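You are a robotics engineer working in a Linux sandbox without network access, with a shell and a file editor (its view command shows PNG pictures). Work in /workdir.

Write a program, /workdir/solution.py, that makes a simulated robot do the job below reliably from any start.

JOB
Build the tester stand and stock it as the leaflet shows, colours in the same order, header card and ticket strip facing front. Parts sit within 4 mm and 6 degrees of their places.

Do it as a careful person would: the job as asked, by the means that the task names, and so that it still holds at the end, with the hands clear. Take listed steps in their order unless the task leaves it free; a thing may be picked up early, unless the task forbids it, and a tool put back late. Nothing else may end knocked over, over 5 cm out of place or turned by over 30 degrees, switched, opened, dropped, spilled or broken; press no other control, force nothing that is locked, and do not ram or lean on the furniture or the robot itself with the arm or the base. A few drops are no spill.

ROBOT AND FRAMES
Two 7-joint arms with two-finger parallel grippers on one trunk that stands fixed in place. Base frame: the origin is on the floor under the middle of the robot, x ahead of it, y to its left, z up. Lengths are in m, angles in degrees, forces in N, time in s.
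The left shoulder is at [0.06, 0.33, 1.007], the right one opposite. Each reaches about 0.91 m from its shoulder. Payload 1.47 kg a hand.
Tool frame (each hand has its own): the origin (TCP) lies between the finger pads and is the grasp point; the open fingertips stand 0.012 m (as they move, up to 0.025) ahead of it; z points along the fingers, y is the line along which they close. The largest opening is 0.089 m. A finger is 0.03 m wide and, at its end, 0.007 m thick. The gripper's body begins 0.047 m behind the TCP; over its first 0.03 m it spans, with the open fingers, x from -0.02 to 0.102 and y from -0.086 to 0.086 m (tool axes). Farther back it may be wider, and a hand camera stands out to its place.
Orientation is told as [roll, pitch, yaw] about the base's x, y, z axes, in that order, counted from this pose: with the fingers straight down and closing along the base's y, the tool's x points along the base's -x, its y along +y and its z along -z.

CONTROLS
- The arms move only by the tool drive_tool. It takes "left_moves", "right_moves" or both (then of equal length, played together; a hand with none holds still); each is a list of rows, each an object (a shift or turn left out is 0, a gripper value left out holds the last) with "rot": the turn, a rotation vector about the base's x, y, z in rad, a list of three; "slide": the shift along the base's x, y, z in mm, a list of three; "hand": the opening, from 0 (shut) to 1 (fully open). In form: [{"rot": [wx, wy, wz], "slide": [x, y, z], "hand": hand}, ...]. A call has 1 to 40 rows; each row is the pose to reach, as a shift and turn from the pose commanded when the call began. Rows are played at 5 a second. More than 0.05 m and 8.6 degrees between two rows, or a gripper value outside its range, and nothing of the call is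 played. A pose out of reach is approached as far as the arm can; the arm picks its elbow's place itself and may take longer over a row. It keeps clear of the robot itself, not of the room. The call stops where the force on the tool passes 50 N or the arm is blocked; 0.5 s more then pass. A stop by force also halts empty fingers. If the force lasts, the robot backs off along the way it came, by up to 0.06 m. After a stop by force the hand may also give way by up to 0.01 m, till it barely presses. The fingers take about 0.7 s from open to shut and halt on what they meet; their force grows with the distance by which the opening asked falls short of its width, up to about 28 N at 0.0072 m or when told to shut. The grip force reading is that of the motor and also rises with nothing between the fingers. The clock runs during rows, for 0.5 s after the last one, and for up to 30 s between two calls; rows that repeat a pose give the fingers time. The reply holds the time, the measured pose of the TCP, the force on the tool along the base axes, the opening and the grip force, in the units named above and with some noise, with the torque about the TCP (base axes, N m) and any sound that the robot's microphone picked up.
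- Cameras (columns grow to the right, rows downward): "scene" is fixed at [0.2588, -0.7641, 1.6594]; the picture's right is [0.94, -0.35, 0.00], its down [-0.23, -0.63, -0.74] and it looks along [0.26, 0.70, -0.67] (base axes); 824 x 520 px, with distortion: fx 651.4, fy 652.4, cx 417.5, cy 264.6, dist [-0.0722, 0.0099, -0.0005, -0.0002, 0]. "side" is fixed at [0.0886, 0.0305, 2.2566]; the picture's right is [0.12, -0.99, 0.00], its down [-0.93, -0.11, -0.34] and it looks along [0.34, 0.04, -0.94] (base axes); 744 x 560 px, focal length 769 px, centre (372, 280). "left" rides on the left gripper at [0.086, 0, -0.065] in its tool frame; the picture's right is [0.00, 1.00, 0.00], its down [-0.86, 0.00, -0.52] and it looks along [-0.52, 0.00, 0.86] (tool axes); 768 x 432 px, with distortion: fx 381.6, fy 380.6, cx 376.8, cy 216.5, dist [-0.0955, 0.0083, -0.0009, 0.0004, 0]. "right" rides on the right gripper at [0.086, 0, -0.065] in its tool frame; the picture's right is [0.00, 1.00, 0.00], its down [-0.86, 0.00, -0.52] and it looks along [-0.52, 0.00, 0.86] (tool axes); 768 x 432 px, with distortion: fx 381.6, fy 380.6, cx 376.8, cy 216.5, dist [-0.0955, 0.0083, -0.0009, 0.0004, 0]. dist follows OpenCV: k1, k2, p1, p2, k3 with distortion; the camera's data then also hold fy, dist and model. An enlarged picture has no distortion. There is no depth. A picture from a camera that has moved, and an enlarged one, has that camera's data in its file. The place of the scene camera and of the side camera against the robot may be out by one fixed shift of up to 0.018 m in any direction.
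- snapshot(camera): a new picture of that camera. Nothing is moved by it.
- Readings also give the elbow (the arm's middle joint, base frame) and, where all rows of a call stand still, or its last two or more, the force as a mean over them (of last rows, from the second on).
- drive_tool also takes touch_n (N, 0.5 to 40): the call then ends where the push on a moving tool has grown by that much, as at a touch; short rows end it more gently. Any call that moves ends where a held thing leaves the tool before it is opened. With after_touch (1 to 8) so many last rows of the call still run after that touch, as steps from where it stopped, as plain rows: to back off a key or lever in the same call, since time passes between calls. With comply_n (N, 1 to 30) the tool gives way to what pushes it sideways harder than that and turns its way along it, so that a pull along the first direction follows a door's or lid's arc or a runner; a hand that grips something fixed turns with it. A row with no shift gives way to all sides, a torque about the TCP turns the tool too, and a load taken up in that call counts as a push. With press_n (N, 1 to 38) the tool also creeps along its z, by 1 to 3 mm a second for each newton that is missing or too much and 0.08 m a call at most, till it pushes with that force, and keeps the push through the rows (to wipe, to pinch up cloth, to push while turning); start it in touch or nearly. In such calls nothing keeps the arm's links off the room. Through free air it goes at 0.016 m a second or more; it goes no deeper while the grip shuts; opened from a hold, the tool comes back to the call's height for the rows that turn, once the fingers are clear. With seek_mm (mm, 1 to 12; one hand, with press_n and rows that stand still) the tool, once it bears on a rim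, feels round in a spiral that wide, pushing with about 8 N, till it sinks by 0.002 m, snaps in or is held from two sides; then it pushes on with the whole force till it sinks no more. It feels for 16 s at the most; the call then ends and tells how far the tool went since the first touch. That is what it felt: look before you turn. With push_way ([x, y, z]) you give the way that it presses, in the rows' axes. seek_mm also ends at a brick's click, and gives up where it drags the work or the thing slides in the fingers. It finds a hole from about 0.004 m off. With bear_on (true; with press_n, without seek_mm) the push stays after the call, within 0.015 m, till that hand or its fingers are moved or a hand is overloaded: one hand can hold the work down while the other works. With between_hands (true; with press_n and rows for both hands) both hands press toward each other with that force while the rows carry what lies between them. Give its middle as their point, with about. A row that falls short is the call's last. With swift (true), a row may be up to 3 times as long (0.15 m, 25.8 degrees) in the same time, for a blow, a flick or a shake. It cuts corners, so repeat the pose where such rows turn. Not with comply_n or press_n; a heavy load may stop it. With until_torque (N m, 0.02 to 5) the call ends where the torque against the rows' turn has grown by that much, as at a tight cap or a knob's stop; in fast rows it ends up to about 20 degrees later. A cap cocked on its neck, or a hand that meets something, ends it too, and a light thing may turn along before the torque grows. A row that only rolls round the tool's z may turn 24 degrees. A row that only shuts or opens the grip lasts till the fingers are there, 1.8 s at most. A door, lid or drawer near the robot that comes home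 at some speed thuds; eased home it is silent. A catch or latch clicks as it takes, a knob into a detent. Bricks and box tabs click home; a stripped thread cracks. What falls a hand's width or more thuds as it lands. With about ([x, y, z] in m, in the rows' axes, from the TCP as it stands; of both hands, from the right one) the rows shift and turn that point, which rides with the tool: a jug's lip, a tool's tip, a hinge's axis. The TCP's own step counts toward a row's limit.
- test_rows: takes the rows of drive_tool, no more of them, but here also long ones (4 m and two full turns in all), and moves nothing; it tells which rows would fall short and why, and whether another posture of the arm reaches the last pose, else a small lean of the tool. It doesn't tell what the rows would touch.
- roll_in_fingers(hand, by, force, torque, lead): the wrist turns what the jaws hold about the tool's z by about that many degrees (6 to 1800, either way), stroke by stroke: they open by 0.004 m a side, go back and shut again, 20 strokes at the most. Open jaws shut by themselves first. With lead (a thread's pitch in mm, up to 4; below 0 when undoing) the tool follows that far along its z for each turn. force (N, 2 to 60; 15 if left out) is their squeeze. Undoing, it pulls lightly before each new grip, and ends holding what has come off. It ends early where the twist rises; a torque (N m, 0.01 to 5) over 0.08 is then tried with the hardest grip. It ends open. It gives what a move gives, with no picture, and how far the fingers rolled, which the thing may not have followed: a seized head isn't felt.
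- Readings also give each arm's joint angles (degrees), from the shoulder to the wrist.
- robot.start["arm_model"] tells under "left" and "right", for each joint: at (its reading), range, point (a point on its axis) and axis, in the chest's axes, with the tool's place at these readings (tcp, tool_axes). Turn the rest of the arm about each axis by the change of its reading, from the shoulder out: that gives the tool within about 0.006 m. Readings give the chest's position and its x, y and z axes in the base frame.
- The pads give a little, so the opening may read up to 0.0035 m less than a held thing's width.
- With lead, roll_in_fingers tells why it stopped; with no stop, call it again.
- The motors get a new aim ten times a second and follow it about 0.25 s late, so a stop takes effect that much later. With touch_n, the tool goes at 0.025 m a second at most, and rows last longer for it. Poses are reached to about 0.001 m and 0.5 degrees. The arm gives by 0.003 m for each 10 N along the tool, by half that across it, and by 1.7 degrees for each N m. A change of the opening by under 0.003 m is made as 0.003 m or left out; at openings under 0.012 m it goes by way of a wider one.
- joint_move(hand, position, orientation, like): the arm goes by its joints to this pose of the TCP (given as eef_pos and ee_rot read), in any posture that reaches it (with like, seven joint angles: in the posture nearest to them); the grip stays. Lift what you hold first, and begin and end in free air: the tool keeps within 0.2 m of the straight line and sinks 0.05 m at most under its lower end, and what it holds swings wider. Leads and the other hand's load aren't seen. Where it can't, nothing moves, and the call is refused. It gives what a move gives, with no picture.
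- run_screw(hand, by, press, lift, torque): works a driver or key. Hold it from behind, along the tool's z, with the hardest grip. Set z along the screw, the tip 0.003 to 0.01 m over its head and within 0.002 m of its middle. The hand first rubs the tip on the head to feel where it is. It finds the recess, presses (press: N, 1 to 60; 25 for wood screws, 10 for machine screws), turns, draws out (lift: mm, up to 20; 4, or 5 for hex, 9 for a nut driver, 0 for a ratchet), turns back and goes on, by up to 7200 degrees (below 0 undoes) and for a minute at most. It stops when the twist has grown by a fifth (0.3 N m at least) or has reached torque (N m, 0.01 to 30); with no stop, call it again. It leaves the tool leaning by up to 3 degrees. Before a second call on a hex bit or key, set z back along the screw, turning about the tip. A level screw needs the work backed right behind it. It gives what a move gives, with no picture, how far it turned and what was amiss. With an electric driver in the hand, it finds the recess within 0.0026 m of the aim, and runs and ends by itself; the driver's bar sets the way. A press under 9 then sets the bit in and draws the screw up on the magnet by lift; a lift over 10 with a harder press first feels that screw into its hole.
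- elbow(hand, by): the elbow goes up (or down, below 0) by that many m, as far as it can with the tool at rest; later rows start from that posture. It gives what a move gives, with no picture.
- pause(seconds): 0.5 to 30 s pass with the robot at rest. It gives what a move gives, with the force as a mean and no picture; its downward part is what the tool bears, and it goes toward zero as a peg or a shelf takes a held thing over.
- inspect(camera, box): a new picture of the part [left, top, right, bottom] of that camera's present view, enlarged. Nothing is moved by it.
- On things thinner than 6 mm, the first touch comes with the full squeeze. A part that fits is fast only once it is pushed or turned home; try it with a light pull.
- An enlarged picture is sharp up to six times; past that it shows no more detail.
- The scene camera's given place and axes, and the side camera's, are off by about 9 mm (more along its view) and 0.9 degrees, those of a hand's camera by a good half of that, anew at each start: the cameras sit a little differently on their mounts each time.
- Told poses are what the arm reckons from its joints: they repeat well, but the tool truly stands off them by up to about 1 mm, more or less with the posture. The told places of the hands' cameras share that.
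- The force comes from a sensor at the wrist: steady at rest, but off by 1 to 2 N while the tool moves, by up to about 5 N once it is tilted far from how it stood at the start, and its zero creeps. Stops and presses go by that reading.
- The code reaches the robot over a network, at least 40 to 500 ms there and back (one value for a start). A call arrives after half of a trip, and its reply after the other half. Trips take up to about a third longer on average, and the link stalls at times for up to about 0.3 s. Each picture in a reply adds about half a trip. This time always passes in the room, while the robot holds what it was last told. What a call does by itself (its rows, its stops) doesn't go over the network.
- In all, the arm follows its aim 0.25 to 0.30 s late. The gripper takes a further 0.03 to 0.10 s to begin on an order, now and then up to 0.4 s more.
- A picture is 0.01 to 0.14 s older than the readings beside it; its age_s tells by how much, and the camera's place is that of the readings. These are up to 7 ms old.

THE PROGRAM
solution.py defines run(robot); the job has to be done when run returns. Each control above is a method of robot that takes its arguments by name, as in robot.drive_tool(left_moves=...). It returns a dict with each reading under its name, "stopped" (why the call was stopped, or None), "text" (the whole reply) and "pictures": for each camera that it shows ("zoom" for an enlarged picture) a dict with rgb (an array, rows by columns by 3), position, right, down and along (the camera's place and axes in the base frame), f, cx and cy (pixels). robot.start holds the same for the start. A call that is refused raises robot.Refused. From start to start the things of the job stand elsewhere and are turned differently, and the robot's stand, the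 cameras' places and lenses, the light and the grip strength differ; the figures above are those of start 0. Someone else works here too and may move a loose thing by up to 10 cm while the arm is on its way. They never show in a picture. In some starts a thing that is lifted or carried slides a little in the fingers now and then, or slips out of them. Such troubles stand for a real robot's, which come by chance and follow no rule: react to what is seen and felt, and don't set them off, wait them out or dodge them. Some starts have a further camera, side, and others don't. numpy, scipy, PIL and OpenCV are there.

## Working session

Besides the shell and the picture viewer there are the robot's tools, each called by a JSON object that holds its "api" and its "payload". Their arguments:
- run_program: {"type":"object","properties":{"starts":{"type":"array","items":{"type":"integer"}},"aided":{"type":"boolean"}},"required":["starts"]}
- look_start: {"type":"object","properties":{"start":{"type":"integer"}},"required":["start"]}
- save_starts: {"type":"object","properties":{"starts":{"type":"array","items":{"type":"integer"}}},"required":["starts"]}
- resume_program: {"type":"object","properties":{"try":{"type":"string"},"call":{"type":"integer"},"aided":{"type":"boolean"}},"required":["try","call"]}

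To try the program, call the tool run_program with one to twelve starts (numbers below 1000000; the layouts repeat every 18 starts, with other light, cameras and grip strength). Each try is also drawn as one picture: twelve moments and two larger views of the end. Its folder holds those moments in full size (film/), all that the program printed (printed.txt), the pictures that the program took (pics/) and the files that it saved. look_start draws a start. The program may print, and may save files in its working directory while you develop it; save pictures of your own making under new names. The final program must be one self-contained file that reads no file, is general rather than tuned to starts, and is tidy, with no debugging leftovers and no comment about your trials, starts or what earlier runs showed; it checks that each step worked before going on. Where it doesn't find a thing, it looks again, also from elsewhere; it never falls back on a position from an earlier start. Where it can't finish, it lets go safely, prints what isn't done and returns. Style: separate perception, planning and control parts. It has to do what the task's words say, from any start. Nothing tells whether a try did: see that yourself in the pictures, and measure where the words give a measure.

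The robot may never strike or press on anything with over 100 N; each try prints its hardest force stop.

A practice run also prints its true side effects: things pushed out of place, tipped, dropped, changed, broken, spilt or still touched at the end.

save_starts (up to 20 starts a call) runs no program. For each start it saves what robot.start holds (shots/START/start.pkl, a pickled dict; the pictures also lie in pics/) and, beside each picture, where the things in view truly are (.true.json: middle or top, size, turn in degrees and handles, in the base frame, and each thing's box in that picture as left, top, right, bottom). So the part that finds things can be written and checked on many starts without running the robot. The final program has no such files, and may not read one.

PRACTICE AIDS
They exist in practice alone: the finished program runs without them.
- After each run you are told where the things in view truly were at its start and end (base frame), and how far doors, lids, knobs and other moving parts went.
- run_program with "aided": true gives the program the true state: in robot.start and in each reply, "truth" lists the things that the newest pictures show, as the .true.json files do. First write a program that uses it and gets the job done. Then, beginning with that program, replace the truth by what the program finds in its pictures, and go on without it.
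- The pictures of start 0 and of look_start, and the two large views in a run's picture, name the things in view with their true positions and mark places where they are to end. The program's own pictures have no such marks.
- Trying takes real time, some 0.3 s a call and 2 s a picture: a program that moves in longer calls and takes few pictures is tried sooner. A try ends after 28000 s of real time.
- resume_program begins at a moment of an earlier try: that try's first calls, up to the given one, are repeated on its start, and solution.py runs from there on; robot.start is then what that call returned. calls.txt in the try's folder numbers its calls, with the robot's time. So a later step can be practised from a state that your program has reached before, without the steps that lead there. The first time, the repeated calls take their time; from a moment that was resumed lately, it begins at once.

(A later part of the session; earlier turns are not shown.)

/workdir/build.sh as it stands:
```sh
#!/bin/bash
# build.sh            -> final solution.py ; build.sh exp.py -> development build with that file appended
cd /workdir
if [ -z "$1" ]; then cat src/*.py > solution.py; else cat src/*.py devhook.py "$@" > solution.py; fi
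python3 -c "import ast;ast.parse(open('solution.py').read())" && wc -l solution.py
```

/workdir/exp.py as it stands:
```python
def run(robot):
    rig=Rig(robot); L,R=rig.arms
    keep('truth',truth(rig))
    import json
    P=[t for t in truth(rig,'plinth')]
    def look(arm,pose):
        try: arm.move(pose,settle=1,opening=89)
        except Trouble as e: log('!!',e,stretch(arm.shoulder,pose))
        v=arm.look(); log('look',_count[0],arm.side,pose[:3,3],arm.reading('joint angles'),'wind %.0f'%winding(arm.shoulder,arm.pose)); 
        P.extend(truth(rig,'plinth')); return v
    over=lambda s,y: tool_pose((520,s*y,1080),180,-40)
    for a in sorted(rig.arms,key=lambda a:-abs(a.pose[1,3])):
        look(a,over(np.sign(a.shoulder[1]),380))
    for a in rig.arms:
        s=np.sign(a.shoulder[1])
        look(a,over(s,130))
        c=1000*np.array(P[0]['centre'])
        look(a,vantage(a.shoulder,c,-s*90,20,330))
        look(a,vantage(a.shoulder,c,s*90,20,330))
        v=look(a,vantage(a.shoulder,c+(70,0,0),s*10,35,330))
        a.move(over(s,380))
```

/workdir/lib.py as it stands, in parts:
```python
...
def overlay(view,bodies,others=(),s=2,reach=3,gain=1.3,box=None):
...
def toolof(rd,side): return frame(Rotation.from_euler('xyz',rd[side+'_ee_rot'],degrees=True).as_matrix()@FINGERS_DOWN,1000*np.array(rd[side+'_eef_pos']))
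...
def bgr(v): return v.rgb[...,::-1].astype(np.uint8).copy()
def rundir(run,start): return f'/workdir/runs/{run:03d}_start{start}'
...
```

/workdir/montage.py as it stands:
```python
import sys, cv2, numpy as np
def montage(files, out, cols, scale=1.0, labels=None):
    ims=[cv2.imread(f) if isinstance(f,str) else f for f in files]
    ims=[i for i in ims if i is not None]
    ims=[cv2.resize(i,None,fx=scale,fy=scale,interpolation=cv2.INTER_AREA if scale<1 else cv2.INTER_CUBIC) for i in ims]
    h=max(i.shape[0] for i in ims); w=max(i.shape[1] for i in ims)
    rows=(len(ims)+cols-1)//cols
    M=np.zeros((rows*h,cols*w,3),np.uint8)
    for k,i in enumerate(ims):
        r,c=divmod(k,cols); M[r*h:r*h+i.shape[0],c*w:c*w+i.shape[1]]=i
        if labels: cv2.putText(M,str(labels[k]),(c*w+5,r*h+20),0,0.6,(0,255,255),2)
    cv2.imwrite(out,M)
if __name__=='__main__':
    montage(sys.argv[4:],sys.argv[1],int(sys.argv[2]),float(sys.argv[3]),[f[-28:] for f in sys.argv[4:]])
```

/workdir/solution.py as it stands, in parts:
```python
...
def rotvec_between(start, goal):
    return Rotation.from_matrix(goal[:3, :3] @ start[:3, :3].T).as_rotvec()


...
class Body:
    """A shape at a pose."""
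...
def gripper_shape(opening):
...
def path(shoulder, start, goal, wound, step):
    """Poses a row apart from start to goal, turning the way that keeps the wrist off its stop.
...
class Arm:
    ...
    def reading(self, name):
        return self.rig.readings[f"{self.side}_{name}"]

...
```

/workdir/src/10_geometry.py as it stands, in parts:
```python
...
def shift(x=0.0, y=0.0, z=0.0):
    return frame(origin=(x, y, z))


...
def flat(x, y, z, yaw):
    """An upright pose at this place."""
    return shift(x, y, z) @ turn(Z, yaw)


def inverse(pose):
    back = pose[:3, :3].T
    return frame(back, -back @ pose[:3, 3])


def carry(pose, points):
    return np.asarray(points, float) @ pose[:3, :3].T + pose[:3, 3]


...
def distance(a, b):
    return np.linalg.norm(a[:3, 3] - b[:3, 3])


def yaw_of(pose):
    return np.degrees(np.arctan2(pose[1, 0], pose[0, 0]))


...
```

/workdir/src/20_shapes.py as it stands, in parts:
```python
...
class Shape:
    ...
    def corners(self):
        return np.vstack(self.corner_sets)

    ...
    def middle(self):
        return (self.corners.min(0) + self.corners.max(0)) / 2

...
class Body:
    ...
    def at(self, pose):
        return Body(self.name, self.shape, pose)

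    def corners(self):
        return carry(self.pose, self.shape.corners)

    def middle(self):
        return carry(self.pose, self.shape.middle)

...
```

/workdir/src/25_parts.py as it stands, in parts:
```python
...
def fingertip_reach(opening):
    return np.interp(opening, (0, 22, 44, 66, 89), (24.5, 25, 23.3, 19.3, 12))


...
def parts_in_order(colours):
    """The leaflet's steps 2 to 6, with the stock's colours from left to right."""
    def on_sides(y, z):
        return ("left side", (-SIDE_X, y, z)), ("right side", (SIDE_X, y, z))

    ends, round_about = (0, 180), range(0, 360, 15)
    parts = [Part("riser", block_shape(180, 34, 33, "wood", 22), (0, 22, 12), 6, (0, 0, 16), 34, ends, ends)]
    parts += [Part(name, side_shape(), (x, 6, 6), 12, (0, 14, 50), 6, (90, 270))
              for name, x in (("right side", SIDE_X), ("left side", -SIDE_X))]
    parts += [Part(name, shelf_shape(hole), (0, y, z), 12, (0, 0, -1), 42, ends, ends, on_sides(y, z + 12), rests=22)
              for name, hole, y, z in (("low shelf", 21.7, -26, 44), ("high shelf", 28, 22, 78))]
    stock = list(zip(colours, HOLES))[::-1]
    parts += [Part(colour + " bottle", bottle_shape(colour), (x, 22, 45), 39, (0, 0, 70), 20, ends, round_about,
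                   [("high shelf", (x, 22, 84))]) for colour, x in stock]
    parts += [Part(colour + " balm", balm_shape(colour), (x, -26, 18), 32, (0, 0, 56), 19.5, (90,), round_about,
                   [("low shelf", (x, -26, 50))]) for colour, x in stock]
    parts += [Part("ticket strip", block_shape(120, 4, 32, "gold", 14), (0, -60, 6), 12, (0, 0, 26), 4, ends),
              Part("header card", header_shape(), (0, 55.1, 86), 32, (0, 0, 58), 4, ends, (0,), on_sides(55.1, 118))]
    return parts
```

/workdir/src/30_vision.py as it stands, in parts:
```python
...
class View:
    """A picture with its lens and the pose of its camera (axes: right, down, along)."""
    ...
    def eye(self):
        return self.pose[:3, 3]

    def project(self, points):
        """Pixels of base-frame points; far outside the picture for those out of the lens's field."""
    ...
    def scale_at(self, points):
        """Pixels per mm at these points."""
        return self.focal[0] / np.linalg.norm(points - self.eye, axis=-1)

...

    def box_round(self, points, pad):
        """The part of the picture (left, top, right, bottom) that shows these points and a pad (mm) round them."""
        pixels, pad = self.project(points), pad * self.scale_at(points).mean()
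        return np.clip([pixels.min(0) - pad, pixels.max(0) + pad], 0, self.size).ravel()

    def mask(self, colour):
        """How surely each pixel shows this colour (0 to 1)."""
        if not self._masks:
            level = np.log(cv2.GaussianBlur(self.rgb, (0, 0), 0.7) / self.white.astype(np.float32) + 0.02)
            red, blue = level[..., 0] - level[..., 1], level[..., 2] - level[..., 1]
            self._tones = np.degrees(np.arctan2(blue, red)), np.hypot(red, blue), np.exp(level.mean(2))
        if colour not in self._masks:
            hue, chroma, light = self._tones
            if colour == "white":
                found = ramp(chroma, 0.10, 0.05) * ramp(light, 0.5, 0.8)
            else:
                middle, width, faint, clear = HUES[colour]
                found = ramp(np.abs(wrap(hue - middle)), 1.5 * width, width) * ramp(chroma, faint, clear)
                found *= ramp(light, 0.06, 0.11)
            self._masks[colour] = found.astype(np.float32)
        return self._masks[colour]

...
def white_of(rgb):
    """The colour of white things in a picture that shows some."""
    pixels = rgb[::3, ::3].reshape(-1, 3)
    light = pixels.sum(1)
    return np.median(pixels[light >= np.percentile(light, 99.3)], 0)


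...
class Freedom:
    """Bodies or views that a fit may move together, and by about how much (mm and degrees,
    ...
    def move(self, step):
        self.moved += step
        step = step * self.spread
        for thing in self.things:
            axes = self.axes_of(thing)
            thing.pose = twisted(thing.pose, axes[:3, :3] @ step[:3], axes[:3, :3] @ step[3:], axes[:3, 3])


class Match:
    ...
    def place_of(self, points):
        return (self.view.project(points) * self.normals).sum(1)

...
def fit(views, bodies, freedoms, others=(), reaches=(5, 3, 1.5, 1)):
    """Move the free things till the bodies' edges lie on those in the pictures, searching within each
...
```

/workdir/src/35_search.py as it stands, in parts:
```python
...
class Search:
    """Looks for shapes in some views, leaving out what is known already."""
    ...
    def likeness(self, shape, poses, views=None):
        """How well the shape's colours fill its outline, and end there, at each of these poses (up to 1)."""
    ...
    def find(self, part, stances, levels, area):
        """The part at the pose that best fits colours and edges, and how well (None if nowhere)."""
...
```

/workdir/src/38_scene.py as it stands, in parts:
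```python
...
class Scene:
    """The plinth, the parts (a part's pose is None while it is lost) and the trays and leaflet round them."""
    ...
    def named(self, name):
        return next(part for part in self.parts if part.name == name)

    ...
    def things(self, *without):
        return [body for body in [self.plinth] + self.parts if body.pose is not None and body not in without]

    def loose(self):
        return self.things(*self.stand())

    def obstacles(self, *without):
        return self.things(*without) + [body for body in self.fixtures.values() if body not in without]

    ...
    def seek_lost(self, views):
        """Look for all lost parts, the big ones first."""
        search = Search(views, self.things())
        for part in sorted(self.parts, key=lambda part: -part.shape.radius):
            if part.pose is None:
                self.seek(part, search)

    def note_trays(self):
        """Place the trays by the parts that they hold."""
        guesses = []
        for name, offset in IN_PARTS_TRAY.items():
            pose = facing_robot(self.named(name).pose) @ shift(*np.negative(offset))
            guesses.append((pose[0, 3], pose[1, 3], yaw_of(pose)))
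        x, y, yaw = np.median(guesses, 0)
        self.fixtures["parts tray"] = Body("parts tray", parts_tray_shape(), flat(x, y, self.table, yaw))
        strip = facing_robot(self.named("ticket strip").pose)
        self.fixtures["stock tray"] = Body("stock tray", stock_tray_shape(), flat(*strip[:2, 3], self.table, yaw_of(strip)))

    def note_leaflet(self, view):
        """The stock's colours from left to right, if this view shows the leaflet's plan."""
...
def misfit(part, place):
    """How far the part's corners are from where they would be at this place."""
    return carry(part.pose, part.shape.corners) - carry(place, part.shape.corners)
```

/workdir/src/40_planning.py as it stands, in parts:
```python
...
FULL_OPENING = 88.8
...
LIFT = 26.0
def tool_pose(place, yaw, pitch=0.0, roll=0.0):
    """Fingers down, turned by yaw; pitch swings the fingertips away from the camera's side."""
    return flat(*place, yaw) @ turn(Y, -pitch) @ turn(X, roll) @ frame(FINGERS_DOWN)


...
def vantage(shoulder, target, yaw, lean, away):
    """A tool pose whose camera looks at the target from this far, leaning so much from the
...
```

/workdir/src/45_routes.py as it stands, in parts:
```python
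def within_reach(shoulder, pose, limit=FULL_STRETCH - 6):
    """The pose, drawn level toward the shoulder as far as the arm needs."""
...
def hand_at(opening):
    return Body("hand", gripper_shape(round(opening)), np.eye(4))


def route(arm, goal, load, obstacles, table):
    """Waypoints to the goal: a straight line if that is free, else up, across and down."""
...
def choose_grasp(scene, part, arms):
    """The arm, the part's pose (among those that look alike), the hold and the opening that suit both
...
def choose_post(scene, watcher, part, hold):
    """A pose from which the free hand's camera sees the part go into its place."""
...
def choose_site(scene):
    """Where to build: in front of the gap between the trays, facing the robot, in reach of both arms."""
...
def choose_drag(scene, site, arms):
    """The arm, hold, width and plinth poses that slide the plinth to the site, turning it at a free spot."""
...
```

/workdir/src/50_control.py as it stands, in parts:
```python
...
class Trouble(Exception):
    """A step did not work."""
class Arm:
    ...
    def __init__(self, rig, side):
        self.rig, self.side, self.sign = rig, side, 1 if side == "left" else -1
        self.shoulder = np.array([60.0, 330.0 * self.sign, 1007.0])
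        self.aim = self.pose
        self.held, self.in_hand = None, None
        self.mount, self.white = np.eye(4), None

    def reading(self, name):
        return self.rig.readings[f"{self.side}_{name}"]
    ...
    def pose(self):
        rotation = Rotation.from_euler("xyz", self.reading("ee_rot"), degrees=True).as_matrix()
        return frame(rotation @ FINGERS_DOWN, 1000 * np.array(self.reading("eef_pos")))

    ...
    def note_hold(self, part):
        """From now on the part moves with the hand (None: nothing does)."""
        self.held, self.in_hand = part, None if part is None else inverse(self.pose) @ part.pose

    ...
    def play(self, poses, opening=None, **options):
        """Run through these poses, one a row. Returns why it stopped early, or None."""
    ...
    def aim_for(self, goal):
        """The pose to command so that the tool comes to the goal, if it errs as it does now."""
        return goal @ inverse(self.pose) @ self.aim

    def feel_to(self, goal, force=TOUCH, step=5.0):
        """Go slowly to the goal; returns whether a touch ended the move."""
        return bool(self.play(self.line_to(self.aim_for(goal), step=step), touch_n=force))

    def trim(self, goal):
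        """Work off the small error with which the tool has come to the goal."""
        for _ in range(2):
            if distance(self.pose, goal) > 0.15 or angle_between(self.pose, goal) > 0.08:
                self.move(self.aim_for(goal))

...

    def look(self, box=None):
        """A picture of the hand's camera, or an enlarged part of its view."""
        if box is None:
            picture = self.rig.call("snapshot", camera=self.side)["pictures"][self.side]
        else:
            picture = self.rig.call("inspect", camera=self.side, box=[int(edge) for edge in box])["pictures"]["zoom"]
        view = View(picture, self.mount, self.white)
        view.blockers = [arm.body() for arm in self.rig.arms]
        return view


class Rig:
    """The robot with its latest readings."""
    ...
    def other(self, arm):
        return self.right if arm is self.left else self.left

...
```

```bash
cd /workdir && cat > src/39_measure.py <<'E'
def calibrate(scene, views_by_arm, level_known):
    """Fit the mounts of the hands' cameras, and everything seen in their views. Returns the mounts."""
    freedoms = [Freedom(views, 6, 1) for views in views_by_arm]
    freedoms += [Freedom([body], (4, 4, 2), (0.3, 0.3, 2)) for body in scene.loose()]
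    freedoms += [Freedom([scene.plinth], (10, 10, 0 if level_known else 10), (0, 0, 4))]
    reaches = (3, 2, 1.5) if scene.loose() else (20, 14, 9, 5, 3, 1.5)
    share = fit(sum(views_by_arm, []), scene.things(), freedoms, reaches=reaches)["plinth"]
    return [inverse(views[0].told) @ views[0].pose for views in views_by_arm] if share > 0.4 else None


def refit_loose(scene, part, views):
    """Fit a part where it is thought to be. Returns whether it was seen there."""
    trial, others = part.at(part.pose), scene.things(part)
    freedom = Freedom([trial], (4, 4, 0.3), (0.7, 0.7, 3), anchor=shift(*trial.middle()))
    share = fit(views, [trial], [freedom], others, reaches=(6, 3, 1.5))[part.name]
    seen = Search(views, others).likeness(part.shape, trial.pose[None])[0] + 0.5 * share > FOUND
    if seen:
        part.pose = trial.pose
    return seen


def refit_stand(scene, views, reaches, part=None, grip=None):
    """Fit the stand and a part that is on its way to it; grip is the tool's pose at the fingertips while
    it holds the part. Returns the shares of the edges that match, by name."""
    stand = scene.stand()
    freedoms = [Freedom(stand, (5, 5, 0), (0, 0, 2), anchor=scene.plinth.pose)]
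    freedoms += [Freedom([views[0]], 0.5, 0.1)] + [Freedom([view], 1.5, 0.3) for view in views[1:]]
    if part is not None:
        freedoms += [Freedom([scene.named(name)], (0.3, 0.3, 0.1), 0.2) for name, _ in part.anchors]
        freedoms += [Freedom([part], (2, 2, 2), 2) if grip is None else Freedom([part], (5, 1, 5), (1, 5, 1), anchor=grip)]
    return fit(views, stand + [part] * (part is not None and part not in stand), freedoms, scene.things(), reaches)


E
cat > src/60_job.py <<'E'
# ======================================================================================
# The job
# ======================================================================================

def overview(y):
    """High over the table, with the camera looking about straight down."""
    return tool_pose((560, y, 1080), 180, -40)


class Job:
    def __init__(self, robot):
        self.rig, self.scene = Rig(robot), Scene()
        self.survey_views = {arm: [] for arm in self.rig.arms}
        self.tray_pull = np.zeros(3)

    # ---- moving about ----

    def travel(self, arm, goal, opening=None):
        """Go to the goal round everything that is known."""
        load = [hand_at(max(arm.opening, opening or 0))]
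        load += [arm.held.at(arm.in_hand)] if arm.held else []
        waypoints = route(arm, goal, load, self.scene.obstacles(arm.held), self.scene.table)
        if waypoints is None:
            raise Trouble(f"there is no free way for the {arm.side} hand")
        arm.move(*waypoints, opening=opening)

    def park(self, arm):
        if distance(arm.aim, overview(380 * arm.sign)) > 5:
            self.travel(arm, overview(380 * arm.sign), FULL_OPENING)

    # ---- looking ----

    def survey(self):
        """Find the plinth and all parts, calibrate the cameras on them and read the leaflet."""
        scene, views = self.scene, self.survey_views
        for arm in sorted(self.rig.arms, key=lambda arm: -abs(arm.pose[1, 3])):
            arm.move(overview(380 * arm.sign), opening=FULL_OPENING)
            views[arm].append(arm.look())
        for arm in self.rig.arms:
            arm.move(overview(130 * arm.sign))
            views[arm].append(arm.look())
            arm.white = white_of(np.concatenate([view.rgb for view in views[arm]]))
            for view in views[arm]:
                view.white = arm.white
            if scene.plinth.pose is None:
                found, merit = Search(views[arm]).find(scene.plinth, UPRIGHT, (725, 755), TABLE_AREA)
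                scene.plinth.pose = found.pose
            for yaw in (-90 * arm.sign, 90 * arm.sign, 15 * arm.sign):
                arm.move(vantage(arm.shoulder, scene.plinth.middle(), yaw, 20, 330))
                views[arm].append(arm.look())
            arm.move(overview(380 * arm.sign))
        self.calibrate(level_known=False)
        scene.parts = parts_in_order(self.read_leaflet())
        scene.seek_lost(sum(views.values(), []))
        scene.note_trays()

    def calibrate(self, level_known):
        mounts = calibrate(self.scene, list(self.survey_views.values()), level_known)
        if mounts is None:
            raise Trouble("the cameras do not agree on the plinth")
        for arm, mount in zip(self.survey_views, mounts):
            arm.mount = mount

    def read_leaflet(self):
        arm, plinth = self.rig.right, self.scene.plinth.middle()
        for aside, lean in itertools.product((-150, -250, -50, 50), (45, 55)):
            target = (TABLE_AREA[1, 0] - 30, plinth[1] + aside, self.scene.table + LEAFLET_DOT_HEIGHT)
            arm.move(vantage(arm.shoulder, np.array(target), -20, lean, 350))
            colours = self.scene.note_leaflet(arm.look())
            if colours:
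                self.park(arm)
                return colours
        raise Trouble("the leaflet could not be read")

    def gauge(self, arm, part, reaches):
        """Measure a part against the stand with the cameras of both hands."""
        watcher, scene = self.rig.other(arm), self.scene
        place = scene.place_of(part)
        points = np.vstack([part.corners(), carry(place, part.shape.corners)])
        views = [arm.look(), watcher.look(watcher.box_round(points, 45))]
        grip = arm.pose @ shift(z=15) if arm.held else None
        shares = refit_stand(scene, views, reaches, part, grip)
        if arm.held:
            arm.note_hold(part)
        return shares

    # ---- the plinth and the tray ----

    def bring_plinth(self):
        """Slide the plinth to where both hands can work on it, its front toward the robot."""
        scene = self.scene
        site = choose_site(scene)
        arm, hold, width, _ = choose_drag(scene, site, self.rig.arms)
        self.park(self.rig.other(arm))
        self.travel(arm, within_reach(arm.shoulder, shift(z=70) @ scene.plinth.pose @ hold), width + 14)
        refit_loose(scene, scene.plinth, [arm.look()])
        arm, hold, width, poses = choose_drag(scene, site, [arm])
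        pinch = scene.plinth.pose @ hold
        self.travel(arm, shift(z=25) @ pinch)
        arm.feel_to(shift(z=4) @ pinch)
        if not arm.feel_to(shift(z=-8) @ pinch, force=3, step=1.0):
            raise Trouble("the plinth was not felt")
        floor = arm.pose[2, 3] - fingertip_reach(arm.opening)
        rise = floor - 12 - scene.table
        scene.plinth.pose = shift(z=rise) @ scene.plinth.pose
        self.calibrate(level_known=True)
        arm.move(arm.aim_for(shift(z=rise) @ pinch))
        arm.grip(0)
        if abs(arm.opening - width) > 4:
            raise Trouble("the plinth was missed")
        arm.note_hold(scene.plinth)
        stopped = arm.play([shift(z=rise) @ pose @ hold for pose in poses + poses[-1:]])
        arm.note_hold(None)
        arm.grip(width + 14)
        arm.move(shift(z=60) @ arm.aim)
        scene.plinth.pose = flat(*scene.plinth.pose[:2, 3], floor - 12, yaw_of(scene.plinth.pose))
        refit_stand(scene, [arm.look()], (8, 4, 2, 1))
        if stopped:
            raise Trouble(f"the plinth stuck: {stopped}")

    def slide_tray(self, by):
        """Pinch the parts tray's front rim and slide the tray."""
        scene, arm = self.scene, self.rig.left
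        tray = scene.fixtures["parts tray"]
        cargo = [part for part in scene.loose() if np.abs(carry(inverse(tray.pose), part.middle())[:2] - (0, 43)).max() < 137]
        pinch = tray.pose @ tool_pose((0, PARTS_TRAY_FRONT, 7 + fingertip_reach(3)), 0)
        self.park(self.rig.other(arm))
        self.travel(arm, shift(z=40) @ pinch, 24)
        if arm.feel_to(pinch):
            raise Trouble("the tray's rim was missed")
        arm.grip(0)
        arm.move(shift(*by) @ arm.aim, step=6)
        arm.grip(24)
        arm.move(shift(z=40) @ arm.aim)
        for body in cargo + [tray]:
            body.pose = shift(*by) @ body.pose
        self.tray_pull += by

    # ---- the parts ----

    def pick(self, part):
        scene = self.scene
        arm, part.pose, hold, opening = choose_grasp(scene, part, self.rig.arms)
        watcher = self.rig.other(arm)
        post = choose_post(scene, watcher, part, hold)
        if post is not watcher.aim:
            if arm.sign * arm.aim[1, 3] < 250:
                self.park(arm)
            self.travel(watcher, post, FULL_OPENING)
        above = part.corners()[:, 2].max() + 35 - carry(part.pose, part.tip)[2]
        self.travel(arm, within_reach(arm.shoulder, shift(z=above) @ part.pose @ hold), opening)
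        if not refit_loose(scene, part, [arm.look()]):
            raise Trouble(f"the {part.name} is not where it was")
        grasp = part.pose @ hold
        self.travel(arm, within_reach(arm.shoulder, shift(z=above - 18) @ grasp))
        if arm.feel_to(shift(z=12) @ grasp) or arm.feel_to(grasp, step=3):
            raise Trouble(f"the hand met something at the {part.name}")
        arm.grip(0)
        if abs(arm.opening - part.width) > 3.6:
            raise Trouble(f"the {part.name} was missed")
        arm.note_hold(part)
        arm.move(shift(z=LIFT) @ arm.aim, step=6)
        return arm

    def tool_for(self, arm, height):
        """The tool's pose that holds its part this high over the part's place."""
        return shift(z=height) @ self.scene.place_of(arm.held) @ inverse(arm.in_hand)

    def seat(self, arm, part):
        scene = self.scene
        top = max(body.corners()[:, 2].max() for body in scene.stand())
        self.travel(arm, self.tool_for(arm, top + 18 - scene.place_of(part)[2, 3]))
        self.gauge(arm, part, (8, 5, 3, 1.5, 1))
        ready = part.entry + 2.5
        arm.move(arm.aim_for(self.tool_for(arm, top + 10 - scene.place_of(part)[2, 3])))
        arm.feel_to(self.tool_for(arm, ready))
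        for _ in range(4):
            arm.trim(self.tool_for(arm, ready))
            self.gauge(arm, part, (3, 1.5, 1))
            if np.abs(misfit(part, shift(z=ready) @ scene.place_of(part))[:, :2]).max() < 0.35:
                break
        arm.feel_to(self.tool_for(arm, 0.3), step=1.5)
        self.gauge(arm, part, (3, 1.5, 1))
        if np.abs(misfit(part, scene.place_of(part))).max() > 2.5:
            raise Trouble(f"the {part.name} did not go in")
        arm.note_hold(None)
        arm.grip(part.width + 8)
        scene.built.append(part)
        arm.move(shift(z=part.corners()[:, 2].max() + 20 - carry(part.pose, part.tip)[2]) @ arm.aim, step=8)
        self.gauge(arm, part, (3, 1.5, 1))

    def build(self):
        scene = self.scene
        self.survey()
        self.bring_plinth()
        for part in scene.parts:
            self.seat(self.pick(part), part)
            if part.name == "riser":
                header = scene.named("header card").middle()
                excess = np.linalg.norm((header - self.rig.left.shoulder)[:2]) - 690
                if excess > 0:
                    self.slide_tray(-max(excess, 20) * X)
        if self.tray_pull.any():
            self.slide_tray(-self.tray_pull)
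        for arm in self.rig.arms:
            self.park(arm)


def run(robot):
    Job(robot).build()
E
python3 - <<'E'
p='/workdir/src/30_vision.py'; s=open(p).read()
old=s[s.index("    def box_round(self"):s.index("    def mask(self, colour)")]
s=s.replace(old,'')
open(p,'w').write(s)
p='/workdir/src/50_control.py'; s=open(p).read()
s=s.replace('''        self.mount, self.white = np.eye(4), None
''','''        self.mount, self.white = np.eye(4), None
        self.lens = View(rig.readings["pictures"][side])
''')
s=s.replace('''    def look(self, box=None):''','''    def box_round(self, points, pad):
        """The part of the camera's view (left, top, right, bottom) that shows the points and a pad (mm) round them."""
        self.lens.pose = self.pose @ self.camera @ self.mount
        pixels, pad = self.lens.project(points), pad * self.lens.scale_at(points).mean()
        return np.clip([pixels.min(0) - pad, pixels.max(0) + pad], 0, self.lens.size).ravel()

    def look(self, box=None):''')
s=s.replace('''        self.lens = View(rig.readings["pictures"][side])
''','''        self.lens = View(rig.readings["pictures"][side])
        self.camera = inverse(self.pose) @ self.lens.told
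''')
open(p,'w').write(s)
E
python3 - <<'E'
import pickle,glob,numpy as np
for f in sorted(glob.glob('/workdir/runs/007_start13/c*.pkl')):
    d=pickle.load(open(f,'rb'))
    for n,p in d['pictures'].items(): print(f[-9:],n,p['rgb'].shape,{k:(np.round(v,4) if k in('along','f','cx','cy','position') else None) for k,v in p.items() if k in('along','f','cx','cy','position')})
E
```

```text
c0003.pkl left (432, 768, 3) {'position': array([0.5141, 0.3991, 1.0243]), 'along': array([ 0.5167,  0.0045, -0.8562]), 'f': np.float64(381.6), 'cx': np.float64(376.8), 'cy': np.float64(216.5)}
c0006.pkl left (432, 768, 3) {'position': array([0.6702, 0.5132, 0.9864]), 'along': array([ 0.422 , -0.4355, -0.7952]), 'f': np.float64(381.6), 'cx': np.float64(376.8), 'cy': np.float64(216.5)}
c0007.pkl zoom (435, 768, 3) {'position': array([0.6702, 0.5132, 0.9864]), 'along': array([ 0.4218, -0.4355, -0.7952]), 'f': np.float64(1471.4), 'cx': np.float64(151.3), 'cy': np.float64(873.3)}
c0009.pkl left (432, 768, 3) {'position': array([0.63  , 0.6302, 0.9542]), 'along': array([ 0.4873, -0.3961, -0.7782]), 'f': np.float64(381.6), 'cx': np.float64(376.8), 'cy': np.float64(216.5)}
c0010.pkl zoom (435, 768, 3) {'position': array([0.6301, 0.6302, 0.9543]), 'along': array([ 0.4873, -0.3959, -0.7783]), 'f': np.float64(1199.0), 'cx': np.float64(300.7), 'cy': np.float64(239.8)}
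c0014.pkl right (432, 768, 3) {'position': array([0.4745, 0.1   , 1.0156]), 'along': array([ 5.145e-01, -1.000e-04, -8.575e-01]), 'f': np.float64(381.6), 'cx': np.float64(376.8), 'cy': np.float64(216.5)}
c0017.pkl right (432, 768, 3) {'position': array([0.6323, 0.0371, 0.9844]), 'along': array([-0.5364,  0.3653, -0.7609]), 'f': np.float64(381.6), 'cx': np.float64(376.8), 'cy': np.float64(216.5)}
c0019.pkl right (432, 768, 3) {'position': array([0.5663, 0.139 , 1.0159]), 'along': array([-2.73e-01,  7.00e-04, -9.62e-01]), 'f': np.float64(381.6), 'cx': np.float64(376.8), 'cy': np.float64(216.5)}
c0021.pkl right (432, 768, 3) {'position': array([0.5601, 0.2054, 1.0158]), 'along': array([-7.000e-04, -2.739e-01, -9.618e-01]), 'f': np.float64(381.6), 'cx': np.float64(376.8), 'cy': np.float64(216.5)}
c0023.pkl right (432, 768, 3) {'position': array([0.4767, 0.1396, 0.9323]), 'along': array([ 0.7759, -0.0015, -0.6308]), 'f': np.float64(381.6), 'cx': np.float64(376.8), 'cy': np.float64(216.5)}
c0025.pkl right (432, 768, 3) {'position': array([ 0.458 , -0.1132,  0.9316]), 'along': array([ 0.7674, -0.1323, -0.6273]), 'f': np.float64(381.6), 'cx': np.float64(376.8), 'cy': np.float64(216.5)}
c0026.pkl zoom (435, 768, 3) {'position': array([ 0.458 , -0.1131,  0.9317]), 'along': array([ 0.7674, -0.1323, -0.6273]), 'f': np.float64(1082.5), 'cx': np.float64(325.3), 'cy': np.float64(543.6)}
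c0027.pkl zoom (435, 768, 3) {'position': array([ 0.4581, -0.113 ,  0.9318]), 'along': array([ 0.7675, -0.1322, -0.6272]), 'f': np.float64(847.7), 'cx': np.float64(4.5), 'cy': np.float64(200.3)}
c0029.pkl right (432, 768, 3) {'position': array([ 0.4945, -0.2321,  0.8934]), 'along': array([ 0.8625, -0.1491, -0.4837]), 'f': np.float64(381.6), 'cx': np.float64(376.8), 'cy': np.float64(216.5)}
c0030.pkl zoom (435, 768, 3) {'position': array([ 0.4946, -0.2321,  0.8934]), 'along': array([ 0.8625, -0.1492, -0.4837]), 'f': np.float64(938.1), 'cx': np.float64(555.8), 'cy': np.float64(416.3)}
c0031.pkl zoom (435, 768, 3) {'position': array([ 0.4945, -0.2321,  0.8934]), 'along': array([ 0.8624, -0.1492, -0.4837]), 'f': np.float64(921.4), 'cx': np.float64(189.1), 'cy': np.float64(197.4)}
c0033.pkl right (432, 768, 3) {'position': array([ 0.5355, -0.1552,  1.0159]), 'along': array([ 0.5048, -0.0905, -0.8585]), 'f': np.float64(381.6), 'cx': np.float64(376.8), 'cy': np.float64(216.5)}
```

```bash
cd /workdir && df -h . | tail -1 && cat runs/013_start22/calls.txt | head -12 && cat > devhook.py <<'E'
# appended to development builds only
import pickle as _pk, os as _os, time as _tm, traceback as _tb
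_LOG=open('log.txt','w'); _RAW=open('raw.txt','w'); _META=open('meta.pkl','wb')
def log(*a): print('[%d]'%_count[0],*a,file=_LOG,flush=True)
np.set_printoptions(precision=2,suppress=True,linewidth=170)
def keep(name,obj): _pk.dump(obj,open(name+'.pkl','wb'))
_call=Rig.call; _count=[0]; _job=[None]; _truth={}; _npic=[0]
def _state():
    j=_job[0]
    if j is None: return None
    s=j.scene
    return dict(poses={b.name:b.pose for b in [s.plinth]+s.parts},built=[p.name for p in s.built],fixtures={n:b.pose for n,b in s.fixtures.items()},
                held={a.side:a.held and a.held.name for a in j.rig.arms},in_hand={a.side:a.in_hand for a in j.rig.arms},white={a.side:a.white for a in j.rig.arms},
                mount={a.side:a.mount for a in j.rig.arms},aim={a.side:a.aim for a in j.rig.arms})
def _logged(self,control,**kw):
    before=_state()
    r=_call(self,control,**kw); _count[0]+=1
    if control not in('snapshot','inspect'):
        print('#',_count[0],control,{k:(len(v),v[-1]) if k.endswith('moves') else v for k,v in kw.items()},file=_RAW); print(r['text'].split('truth')[0][:1500],file=_RAW,flush=True)
        extra=[l for l in r['text'].split('truth')[0].split('\n') if l and not l.startswith(('t:','left_','right_','chest'))]
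        if extra: log('   >>',' | '.join(extra)[:260])
    T=r.get('truth') or []
    if isinstance(T,dict): T=T.get('things',[])
    rec=dict(n=_count[0],control=control,state=before,readings={k:v for k,v in self.readings.items() if k not in('pictures','text','arm_model','truth')},truth=T)
    if r.get('pictures'):
        _truth['now']=T; rec['k']=_npic[0]; _npic[0]+=1; rec['side']=kw['camera']
        rec['picture']={k:v for k,v in next(iter(r['pictures'].values())).items() if k!='rgb'}
    _pk.dump(rec,_META); _META.flush()
    return r
Rig.call=_logged
_init=Job.__init__
def _init2(self,robot): _init(self,robot); _job[0]=self
Job.__init__=_init2
_TN={'plinth':'plinth','riser':'riser','left side':'stand side','right side':'stand side','low shelf':'small-hole','high shelf':'large-hole','ticket strip':'strip','header card':'header'}
def vs_truth(b):
    key=_TN.get(b.name) or b.name.replace(' bottle',' tester').replace(' balm',' lip')
    c=[t for t in _truth.get('now',[]) if key in t['name']]
    if not c or b.pose is None: return ''
    t=min(c,key=lambda t:np.linalg.norm(1000*np.array(t['centre'])-b.middle()))
    return 'T%s tilt %s'%((b.middle()-1000*np.array(t['centre'])).round(1),t['tilt'])
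def wrap_method(cls,name,before=None,after=None):
    f=getattr(cls,name)
    def g(self,*a,**k):
        if before: before(self,*a,**k)
        r=f(self,*a,**k)
        if after: after(self,r,*a,**k)
        return r
    setattr(cls,name,g)
def six(p): return '%s %s'%(p[:3,3].round(2),np.degrees(Rotation.from_matrix(p[:3,:3]).as_rotvec()).round(2))
_last={}
def _gauged(j,shares,arm,part,*a,**k):
    s=j.scene; ih=''
    if arm.held:
        old=_last.get('ih'); ih='dhand '+six(inverse(old)@arm.in_hand); 
    log('  gauge',part.name,'off',six(inverse(s.place_of(part))@part.pose),'share %.2f/%.2f'%(shares[part.name],shares['plinth']),ih,'dstand',six(inverse(_last['pl'])@s.plinth.pose),vs_truth(part),'w%.1f'%arm.opening)
def _pre(j,arm,*a,**k): _last['ih']=arm.in_hand; _last['pl']=j.scene.plinth.pose
wrap_method(Job,'gauge',_pre,_gauged)
wrap_method(Job,'pick',lambda j,p,*a,**k:log('PICK',p.name,None if p.pose is None else p.pose[:3,3].round(1),'t',j.rig.readings['t']))
wrap_method(Job,'seat',lambda j,a,p,*r,**k:log('SEAT',p.name,a.side,'w%.1f'%a.opening,'hand',six(a.in_hand)))
wrap_method(Job,'calibrate',None,lambda j,r,*a,**k:log('calibrated',[six(a.mount) for a in j.rig.arms],'table %.2f'%j.scene.table))
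wrap_method(Job,'survey',None,lambda j,r:log('survey',[(p.name,None) for p in j.scene.parts if p.pose is None]))
wrap_method(Arm,'grip',None,lambda a,r,o:log('  grip',a.side,'%.1f -> %.1f'%(o,a.opening),a.reading('gripper_force')))
wrap_method(Arm,'feel_to',None,lambda a,r,g,*x,**k:r and log('  touch',a.side,'short by',(a.pose[:3,3]-g[:3,3]).round(2),a.reading('wrist_force')))
wrap_method(Arm,'trim',None,lambda a,r,g,*x,**k:log('  trimmed',(a.pose[:3,3]-g[:3,3]).round(2),np.degrees(rotvec_between(g,a.pose)).round(2)))
_refit=refit_loose
def refit_loose(scene,part,views):
    old=part.pose; r=_refit(scene,part,views); log('  refit',part.name,r,six(inverse(old)@part.pose),vs_truth(part)); return r
_Tinit=Trouble.__init__
def _T2(self,*a): _Tinit(self,*a); log('!! TROUBLE',*a)
Trouble.__init__=_T2
_run=run
def run(robot):
    try: _run(robot); log('END t',_job[0].rig.readings['t'],'cpu %.0f'%_tm.process_time())
    except Exception: log('CRASH',_tb.format_exc()); print(_tb.format_exc()[-600:])
E
sed -i 's#if \[ -z "$1" \]; then cat src/\*.py > solution.py; else cat src/\*.py devhook.py "$@" > solution.py; fi#if [ -z "$1" ]; then cat src/*.py > solution.py; elif [ "$1" = dev ]; then cat src/*.py devhook.py > solution.py; else cat src/*.py devhook.py "$@" > solution.py; fi#' build.sh && ./build.sh dev
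cat >> lib.py <<'E'
def meta(run,start):
    out=[]
    with open(rundir(run,start)+'/meta.pkl','rb') as f:
        while True:
            try: out.append(pickle.load(f))
            except Exception: break
    return out
def picfiles(run,start): return [f for f in sorted(glob.glob(rundir(run,start)+'/pics/*.png'),key=lambda f:int(os.path.basename(f).split('_')[0])) if not os.path.basename(f).startswith('000_')]
def scene_at(rec):
    st=rec['state']; sc=Scene(); sc.parts=parts_in_order(COLOURS)
    for b in [sc.plinth]+sc.parts: b.pose=st['poses'].get(b.name)
    sc.built=[sc.named(n) for n in st['built']]
    for n,p in st['fixtures'].items(): sc.fixtures[n]=Body(n,{'parts tray':parts_tray_shape,'stock tray':stock_tray_shape,'leaflet':leaflet_shape}[n](),p)
    return sc
def view_at(run,start,n,M=None):
    M=M or meta(run,start); rec=[r for r in M if r['n']==n][0]; st=rec['state']; rd=rec['readings']; side=rec['side']
    rgb=cv2.imread(picfiles(run,start)[rec['k']])[...,::-1]
    v=View(dict(rec['picture'],rgb=rgb),st['mount'].get(side,np.eye(4)),st['white'].get(side)); v.rec=rec; v.side=side; v.n=n
    if side in('left','right'): v.tool=toolof(rd,side)
    v.blockers=[Body(s+' hand',gripper_shape(round(1000*rd[s+'_width'])),toolof(rd,s)) for s in('left','right')]
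    return v
def show(run,start,ns,out='view/a.png',cols=2,over=True,s=1):
    M=meta(run,start); ims=[]
    for n in ns:
        v=view_at(run,start,n,M); later=[r for r in M if r['n']>n and 'k' not in r]; sc=scene_at(later[0] if later else v.rec)
        im=overlay(v,sc.things(),s=s) if over else bgr(v)
        if im.shape[0]>500*s: im=cv2.resize(im,None,fx=500*s/im.shape[0],fy=500*s/im.shape[0],interpolation=cv2.INTER_AREA)
        ims.append(im)
    montage(ims,out,cols,1.0,ns)
E
```

```text
/dev/vda        252G  2.0G   80G   3% /
1 5.9 s drive_tool
2 7.3 s drive_tool
3 7.5 s snapshot
4 13.5 s drive_tool
5 14.9 s drive_tool
6 15.1 s snapshot
7 17.5 s drive_tool
8 17.7 s snapshot
9 22.1 s drive_tool
10 22.4 s snapshot
11 27.6 s drive_tool
12 29.0 s drive_tool
1613 solution.py
```

{"api": "run_program", "payload": {"starts": [0,1,4,10], "aided": true}}

```text
start 0: the program ran to its end; ended at 146 s after 74 calls; force stops 0; side effects: show riser is still touched; picture: runs/014_start0/film.png
truly, at the start (base frame, m): stand plinth middle [0.645, 0.16, 0.749], turned 31.0 degrees; stand side middle [0.744, 0.507, 0.8], turned -91.0 degrees; stand side middle [0.742, 0.375, 0.8], turned -91.0 degrees; riser block middle [0.551, 0.443, 0.76], turned -91.0 degrees; small-hole shelf middle [0.617, 0.442, 0.763], turned -91.0 degrees; large-hole shelf middle [0.689, 0.442, 0.763], turned -91.0 degrees; header card middle [0.781, 0.441, 0.784], turned -91.0 degrees; ticket strip middle [0.576, -0.125, 0.76], turned -90.0 degrees; red tester bottle middle [0.579, -0.289, 0.783], turned -32.0 degrees; red lip balm middle [0.634, -0.077, 0.78], turned -90.0 degrees; yellow tester bottle middle [0.696, -0.029, 0.789], turned -90.0 degrees; yellow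 lip balm middle [0.604, -0.242, 0.778], turned 13.0 degrees; green tester bottle middle [0.696, -0.221, 0.789], turned -90.0 degrees; green lip balm middle [0.634, -0.029, 0.78], turned -90.0 degrees; blue tester bottle middle [0.696, -0.077, 0.789], turned -90.0 degrees; blue lip balm middle [0.682, -0.283, 0.774], turned 51.0 degrees
truly, at the end (base frame, m): stand plinth middle [0.4, 0.088, 0.749], turned -88.0 degrees; stand side middle [0.744, 0.507, 0.8], turned -91.0 degrees; stand side middle [0.742, 0.375, 0.8], turned -91.0 degrees; riser block middle [0.423, 0.087, 0.775], turned -89.0 degrees; small-hole shelf middle [0.617, 0.442, 0.763], turned -91.0 degrees; large-hole shelf middle [0.689, 0.442, 0.763], turned -91.0 degrees; header card middle [0.781, 0.441, 0.784], turned -91.0 degrees; ticket strip middle [0.576, -0.125, 0.76], turned -90.0 degrees; red tester bottle middle [0.579, -0.289, 0.783], turned -32.0 degrees; red lip balm middle [0.634, -0.077, 0.78], turned -90.0 degrees; yellow tester bottle middle [0.696, -0.029, 0.789], turned -90.0 degrees; yellow lip balm middle [0.604, -0.242, 0.778], turned 13.0 degrees; green tester bottle middle [0.696, -0.221, 0.789], turned -90.0 degrees; green lip balm middle [0.634, -0.029, 0.78], turned -90.0 degrees; blue tester bottle middle [0.696, -0.077, 0.789], turned -90.0 degrees; blue lip balm middle [0.682, -0.283, 0.774], turned 51.0 degrees
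Traceback (most recent call last):
  File "solution.py", line 1612, in run
    try: _run(robot); log('END t',_job[0].rig.readings['t'],'cpu %.0f'%_tm.process_time())
         ~~~~^^^^^^^
  File "solution.py", line 1539, in run
    Job(robot).build()
    ~~~~~~~~~~~~~~~~^^
  File "solution.py", line 1526, in build
    self.seat(self.pick(part), part)
    ~~~~~~~~~^^^^^^^^^^^^^^^^^^^^^^^
  File "solution.py", line 1584, in g
    r=f(self,*a,**k)
  File "solution.py", line 1514, in seat
    raise Trouble(f"the {part.name} did not go in")
<run_path>.Trouble: the riser did not go in

start 1: the program ran to its end; ended at 141 s after 73 calls; force stops 0; side effects: show riser is still touched; picture: runs/014_start1/film.png
truly, at the start (base frame, m): stand plinth middle [0.61, 0.063, 0.749], turned -76.0 degrees; stand side middle [0.732, 0.418, 0.8], turned -90.0 degrees; stand side middle [0.732, 0.286, 0.8], turned -90.0 degrees; riser block middle [0.54, 0.352, 0.76], turned -90.0 degrees; small-hole shelf middle [0.606, 0.352, 0.763], turned -90.0 degrees; large-hole shelf middle [0.678, 0.352, 0.763], turned -90.0 degrees; header card middle [0.769, 0.352, 0.784], turned -90.0 degrees; ticket strip middle [0.57, -0.219, 0.76], turned -89.0 degrees; red tester bottle middle [0.573, -0.306, 0.787], turned -89.0 degrees; red lip balm middle [0.627, -0.17, 0.78], turned -89.0 degrees; yellow tester bottle middle [0.689, -0.121, 0.789], turned -89.0 degrees; yellow lip balm middle [0.562, -0.383, 0.774], turned 73.0 degrees; green tester bottle middle [0.691, -0.313, 0.789], turned -89.0 degrees; green lip balm middle [0.627, -0.122, 0.78], turned -89.0 degrees; blue tester bottle middle [0.689, -0.169, 0.789], turned -89.0 degrees; blue lip balm middle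 [0.577, -0.115, 0.778], turned -22.0 degrees
truly, at the end (base frame, m): stand plinth middle [0.401, 0.05, 0.749], turned -90.0 degrees; stand side middle [0.732, 0.418, 0.8], turned -90.0 degrees; stand side middle [0.732, 0.286, 0.8], turned -90.0 degrees; riser block middle [0.422, 0.049, 0.773], turned -90.0 degrees; small-hole shelf middle [0.606, 0.352, 0.763], turned -90.0 degrees; large-hole shelf middle [0.678, 0.352, 0.763], turned -90.0 degrees; header card middle [0.769, 0.352, 0.784], turned -90.0 degrees; ticket strip middle [0.57, -0.219, 0.76], turned -89.0 degrees; red tester bottle middle [0.573, -0.306, 0.787], turned -89.0 degrees; red lip balm middle [0.627, -0.17, 0.78], turned -89.0 degrees; yellow tester bottle middle [0.689, -0.121, 0.789], turned -89.0 degrees; yellow lip balm middle [0.562, -0.383, 0.774], turned 73.0 degrees; green tester bottle middle [0.691, -0.313, 0.789], turned -89.0 degrees; green lip balm middle [0.627, -0.122, 0.78], turned -89.0 degrees; blue tester bottle middle [0.689, -0.169, 0.789], turned -89.0 degrees; blue lip balm middle [0.577, -0.115, 0.778], turned -22.0 degrees
Traceback (most recent call last):
  File "solution.py", line 1612, in run
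    try: _run(robot); log('END t',_job[0].rig.readings['t'],'cpu %.0f'%_tm.process_time())
         ~~~~^^^^^^^
  File "solution.py", line 1539, in run
    Job(robot).build()
    ~~~~~~~~~~~~~~~~^^
  File "solution.py", line 1526, in build
    self.seat(self.pick(part), part)
    ~~~~~~~~~^^^^^^^^^^^^^^^^^^^^^^^
  File "solution.py", line 1584, in g
    r=f(self,*a,**k)
  File "solution.py", line 1514, in seat
    raise Trouble(f"the {part.name} did not go in")
<run_path>.Trouble: the riser did not go in

start 4: the program ran to its end; ended at 148 s after 74 calls; force stops 0; side effects: show riser is still touched; picture: runs/014_start4/film.png
truly, at the start (base frame, m): stand plinth middle [0.616, 0.059, 0.749], turned -2.0 degrees; stand side middle [0.732, 0.418, 0.8], turned -90.0 degrees; stand side middle [0.732, 0.286, 0.8], turned -90.0 degrees; riser block middle [0.415, 0.393, 0.756], turned 114.0 degrees; small-hole shelf middle [0.606, 0.352, 0.763], turned -90.0 degrees; large-hole shelf middle [0.678, 0.352, 0.763], turned -90.0 degrees; header card middle [0.769, 0.352, 0.784], turned -90.0 degrees; ticket strip middle [0.576, -0.225, 0.76], turned -90.0 degrees; red tester bottle middle [0.696, -0.273, 0.789], turned -90.0 degrees; red lip balm middle [0.582, -0.13, 0.778], turned -69.0 degrees; yellow tester bottle middle [0.696, -0.129, 0.789], turned -90.0 degrees; yellow lip balm middle [0.561, -0.341, 0.778], turned -46.0 degrees; green tester bottle middle [0.696, -0.321, 0.789], turned -90.0 degrees; green lip balm middle [0.634, -0.129, 0.78], turned -90.0 degrees; blue tester bottle middle [0.696, -0.177, 0.789], turned -90.0 degrees; blue lip balm middle [0.712, -0.385, 0.774], turned 52.0 degrees
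truly, at the end (base frame, m): stand plinth middle [0.4, 0.049, 0.749], turned -89.0 degrees; stand side middle [0.732, 0.418, 0.8], turned -90.0 degrees; stand side middle [0.732, 0.286, 0.8], turned -90.0 degrees; riser block middle [0.421, 0.047, 0.774], turned 91.0 degrees; small-hole shelf middle [0.606, 0.352, 0.763], turned -90.0 degrees; large-hole shelf middle [0.678, 0.352, 0.763], turned -90.0 degrees; header card middle [0.769, 0.352, 0.784], turned -90.0 degrees; ticket strip middle [0.576, -0.225, 0.76], turned -90.0 degrees; red tester bottle middle [0.696, -0.273, 0.789], turned -90.0 degrees; red lip balm middle [0.582, -0.13, 0.778], turned -69.0 degrees; yellow tester bottle middle [0.696, -0.129, 0.789], turned -90.0 degrees; yellow lip balm middle [0.561, -0.341, 0.778], turned -46.0 degrees; green tester bottle middle [0.696, -0.321, 0.789], turned -90.0 degrees; green lip balm middle [0.634, -0.129, 0.78], turned -90.0 degrees; blue tester bottle middle [0.696, -0.177, 0.789], turned -90.0 degrees; blue lip balm middle [0.712, -0.385, 0.774], turned 52.0 degrees
Traceback (most recent call last):
  File "solution.py", line 1612, in run
    try: _run(robot); log('END t',_job[0].rig.readings['t'],'cpu %.0f'%_tm.process_time())
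         ~~~~^^^^^^^
  File "solution.py", line 1539, in run
    Job(robot).build()
    ~~~~~~~~~~~~~~~~^^
  File "solution.py", line 1526, in build
    self.seat(self.pick(part), part)
    ~~~~~~~~~^^^^^^^^^^^^^^^^^^^^^^^
  File "solution.py", line 1584, in g
    r=f(self,*a,**k)
  File "solution.py", line 1514, in seat
    raise Trouble(f"the {part.name} did not go in")
<run_path>.Trouble: the riser did not go in

start 10: the program ran to its end; ended at 151 s after 73 calls; force stops 0; side effects: show riser is still touched; picture: runs/014_start10/film.png
truly, at the start (base frame, m): stand plinth middle [0.609, -0.047, 0.749], turned -34.0 degrees; stand side middle [0.79, 0.31, 0.8], turned -91.0 degrees; stand side middle [0.787, 0.178, 0.8], turned -91.0 degrees; riser block middle [0.597, 0.249, 0.76], turned -91.0 degrees; small-hole shelf middle [0.663, 0.247, 0.763], turned -91.0 degrees; large-hole shelf middle [0.734, 0.246, 0.763], turned -91.0 degrees; header card middle [0.826, 0.243, 0.784], turned -91.0 degrees; ticket strip middle [0.626, -0.325, 0.76], turned -90.0 degrees; red tester bottle middle [0.746, -0.373, 0.789], turned -90.0 degrees; red lip balm middle [0.684, -0.277, 0.78], turned -90.0 degrees; yellow tester bottle middle [0.746, -0.229, 0.789], turned -90.0 degrees; yellow lip balm middle [0.691, -0.47, 0.774], turned 124.0 degrees; green tester bottle middle [0.746, -0.421, 0.789], turned -90.0 degrees; green lip balm middle [0.684, -0.229, 0.78], turned -90.0 degrees; blue tester bottle middle [0.746, -0.277, 0.789], turned -90.0 degrees; blue lip balm middle [0.64, -0.222, 0.778], turned 66.0 degrees
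truly, at the end (base frame, m): stand plinth middle [0.429, -0.041, 0.749], turned -89.0 degrees; stand side middle [0.79, 0.31, 0.8], turned -91.0 degrees; stand side middle [0.787, 0.178, 0.8], turned -91.0 degrees; riser block middle [0.451, -0.042, 0.774], turned -89.0 degrees; small-hole shelf middle [0.663, 0.247, 0.763], turned -91.0 degrees; large-hole shelf middle [0.734, 0.246, 0.763], turned -91.0 degrees; header card middle [0.826, 0.243, 0.784], turned -91.0 degrees; ticket strip middle [0.626, -0.325, 0.76], turned -90.0 degrees; red tester bottle middle [0.746, -0.373, 0.789], turned -90.0 degrees; red lip balm middle [0.684, -0.277, 0.78], turned -90.0 degrees; yellow tester bottle middle [0.746, -0.229, 0.789], turned -90.0 degrees; yellow lip balm middle [0.691, -0.47, 0.774], turned 124.0 degrees; green tester bottle middle [0.746, -0.421, 0.789], turned -90.0 degrees; green lip balm middle [0.684, -0.229, 0.78], turned -90.0 degrees; blue tester bottle middle [0.746, -0.277, 0.789], turned -90.0 degrees; blue lip balm middle [0.64, -0.222, 0.778], turned 66.0 degrees
Traceback (most recent call last):
  File "solution.py", line 1612, in run
    try: _run(robot); log('END t',_job[0].rig.readings['t'],'cpu %.0f'%_tm.process_time())
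         ~~~~^^^^^^^
  File "solution.py", line 1539, in run
    Job(robot).build()
    ~~~~~~~~~~~~~~~~^^
  File "solution.py", line 1526, in build
    self.seat(self.pick(part), part)
    ~~~~~~~~~^^^^^^^^^^^^^^^^^^^^^^^
  File "solution.py", line 1584, in g
    r=f(self,*a,**k)
  File "solution.py", line 1514, in seat
    raise Trouble(f"the {part.name} did not go in")
<run_path>.Trouble: the riser did not go in
```

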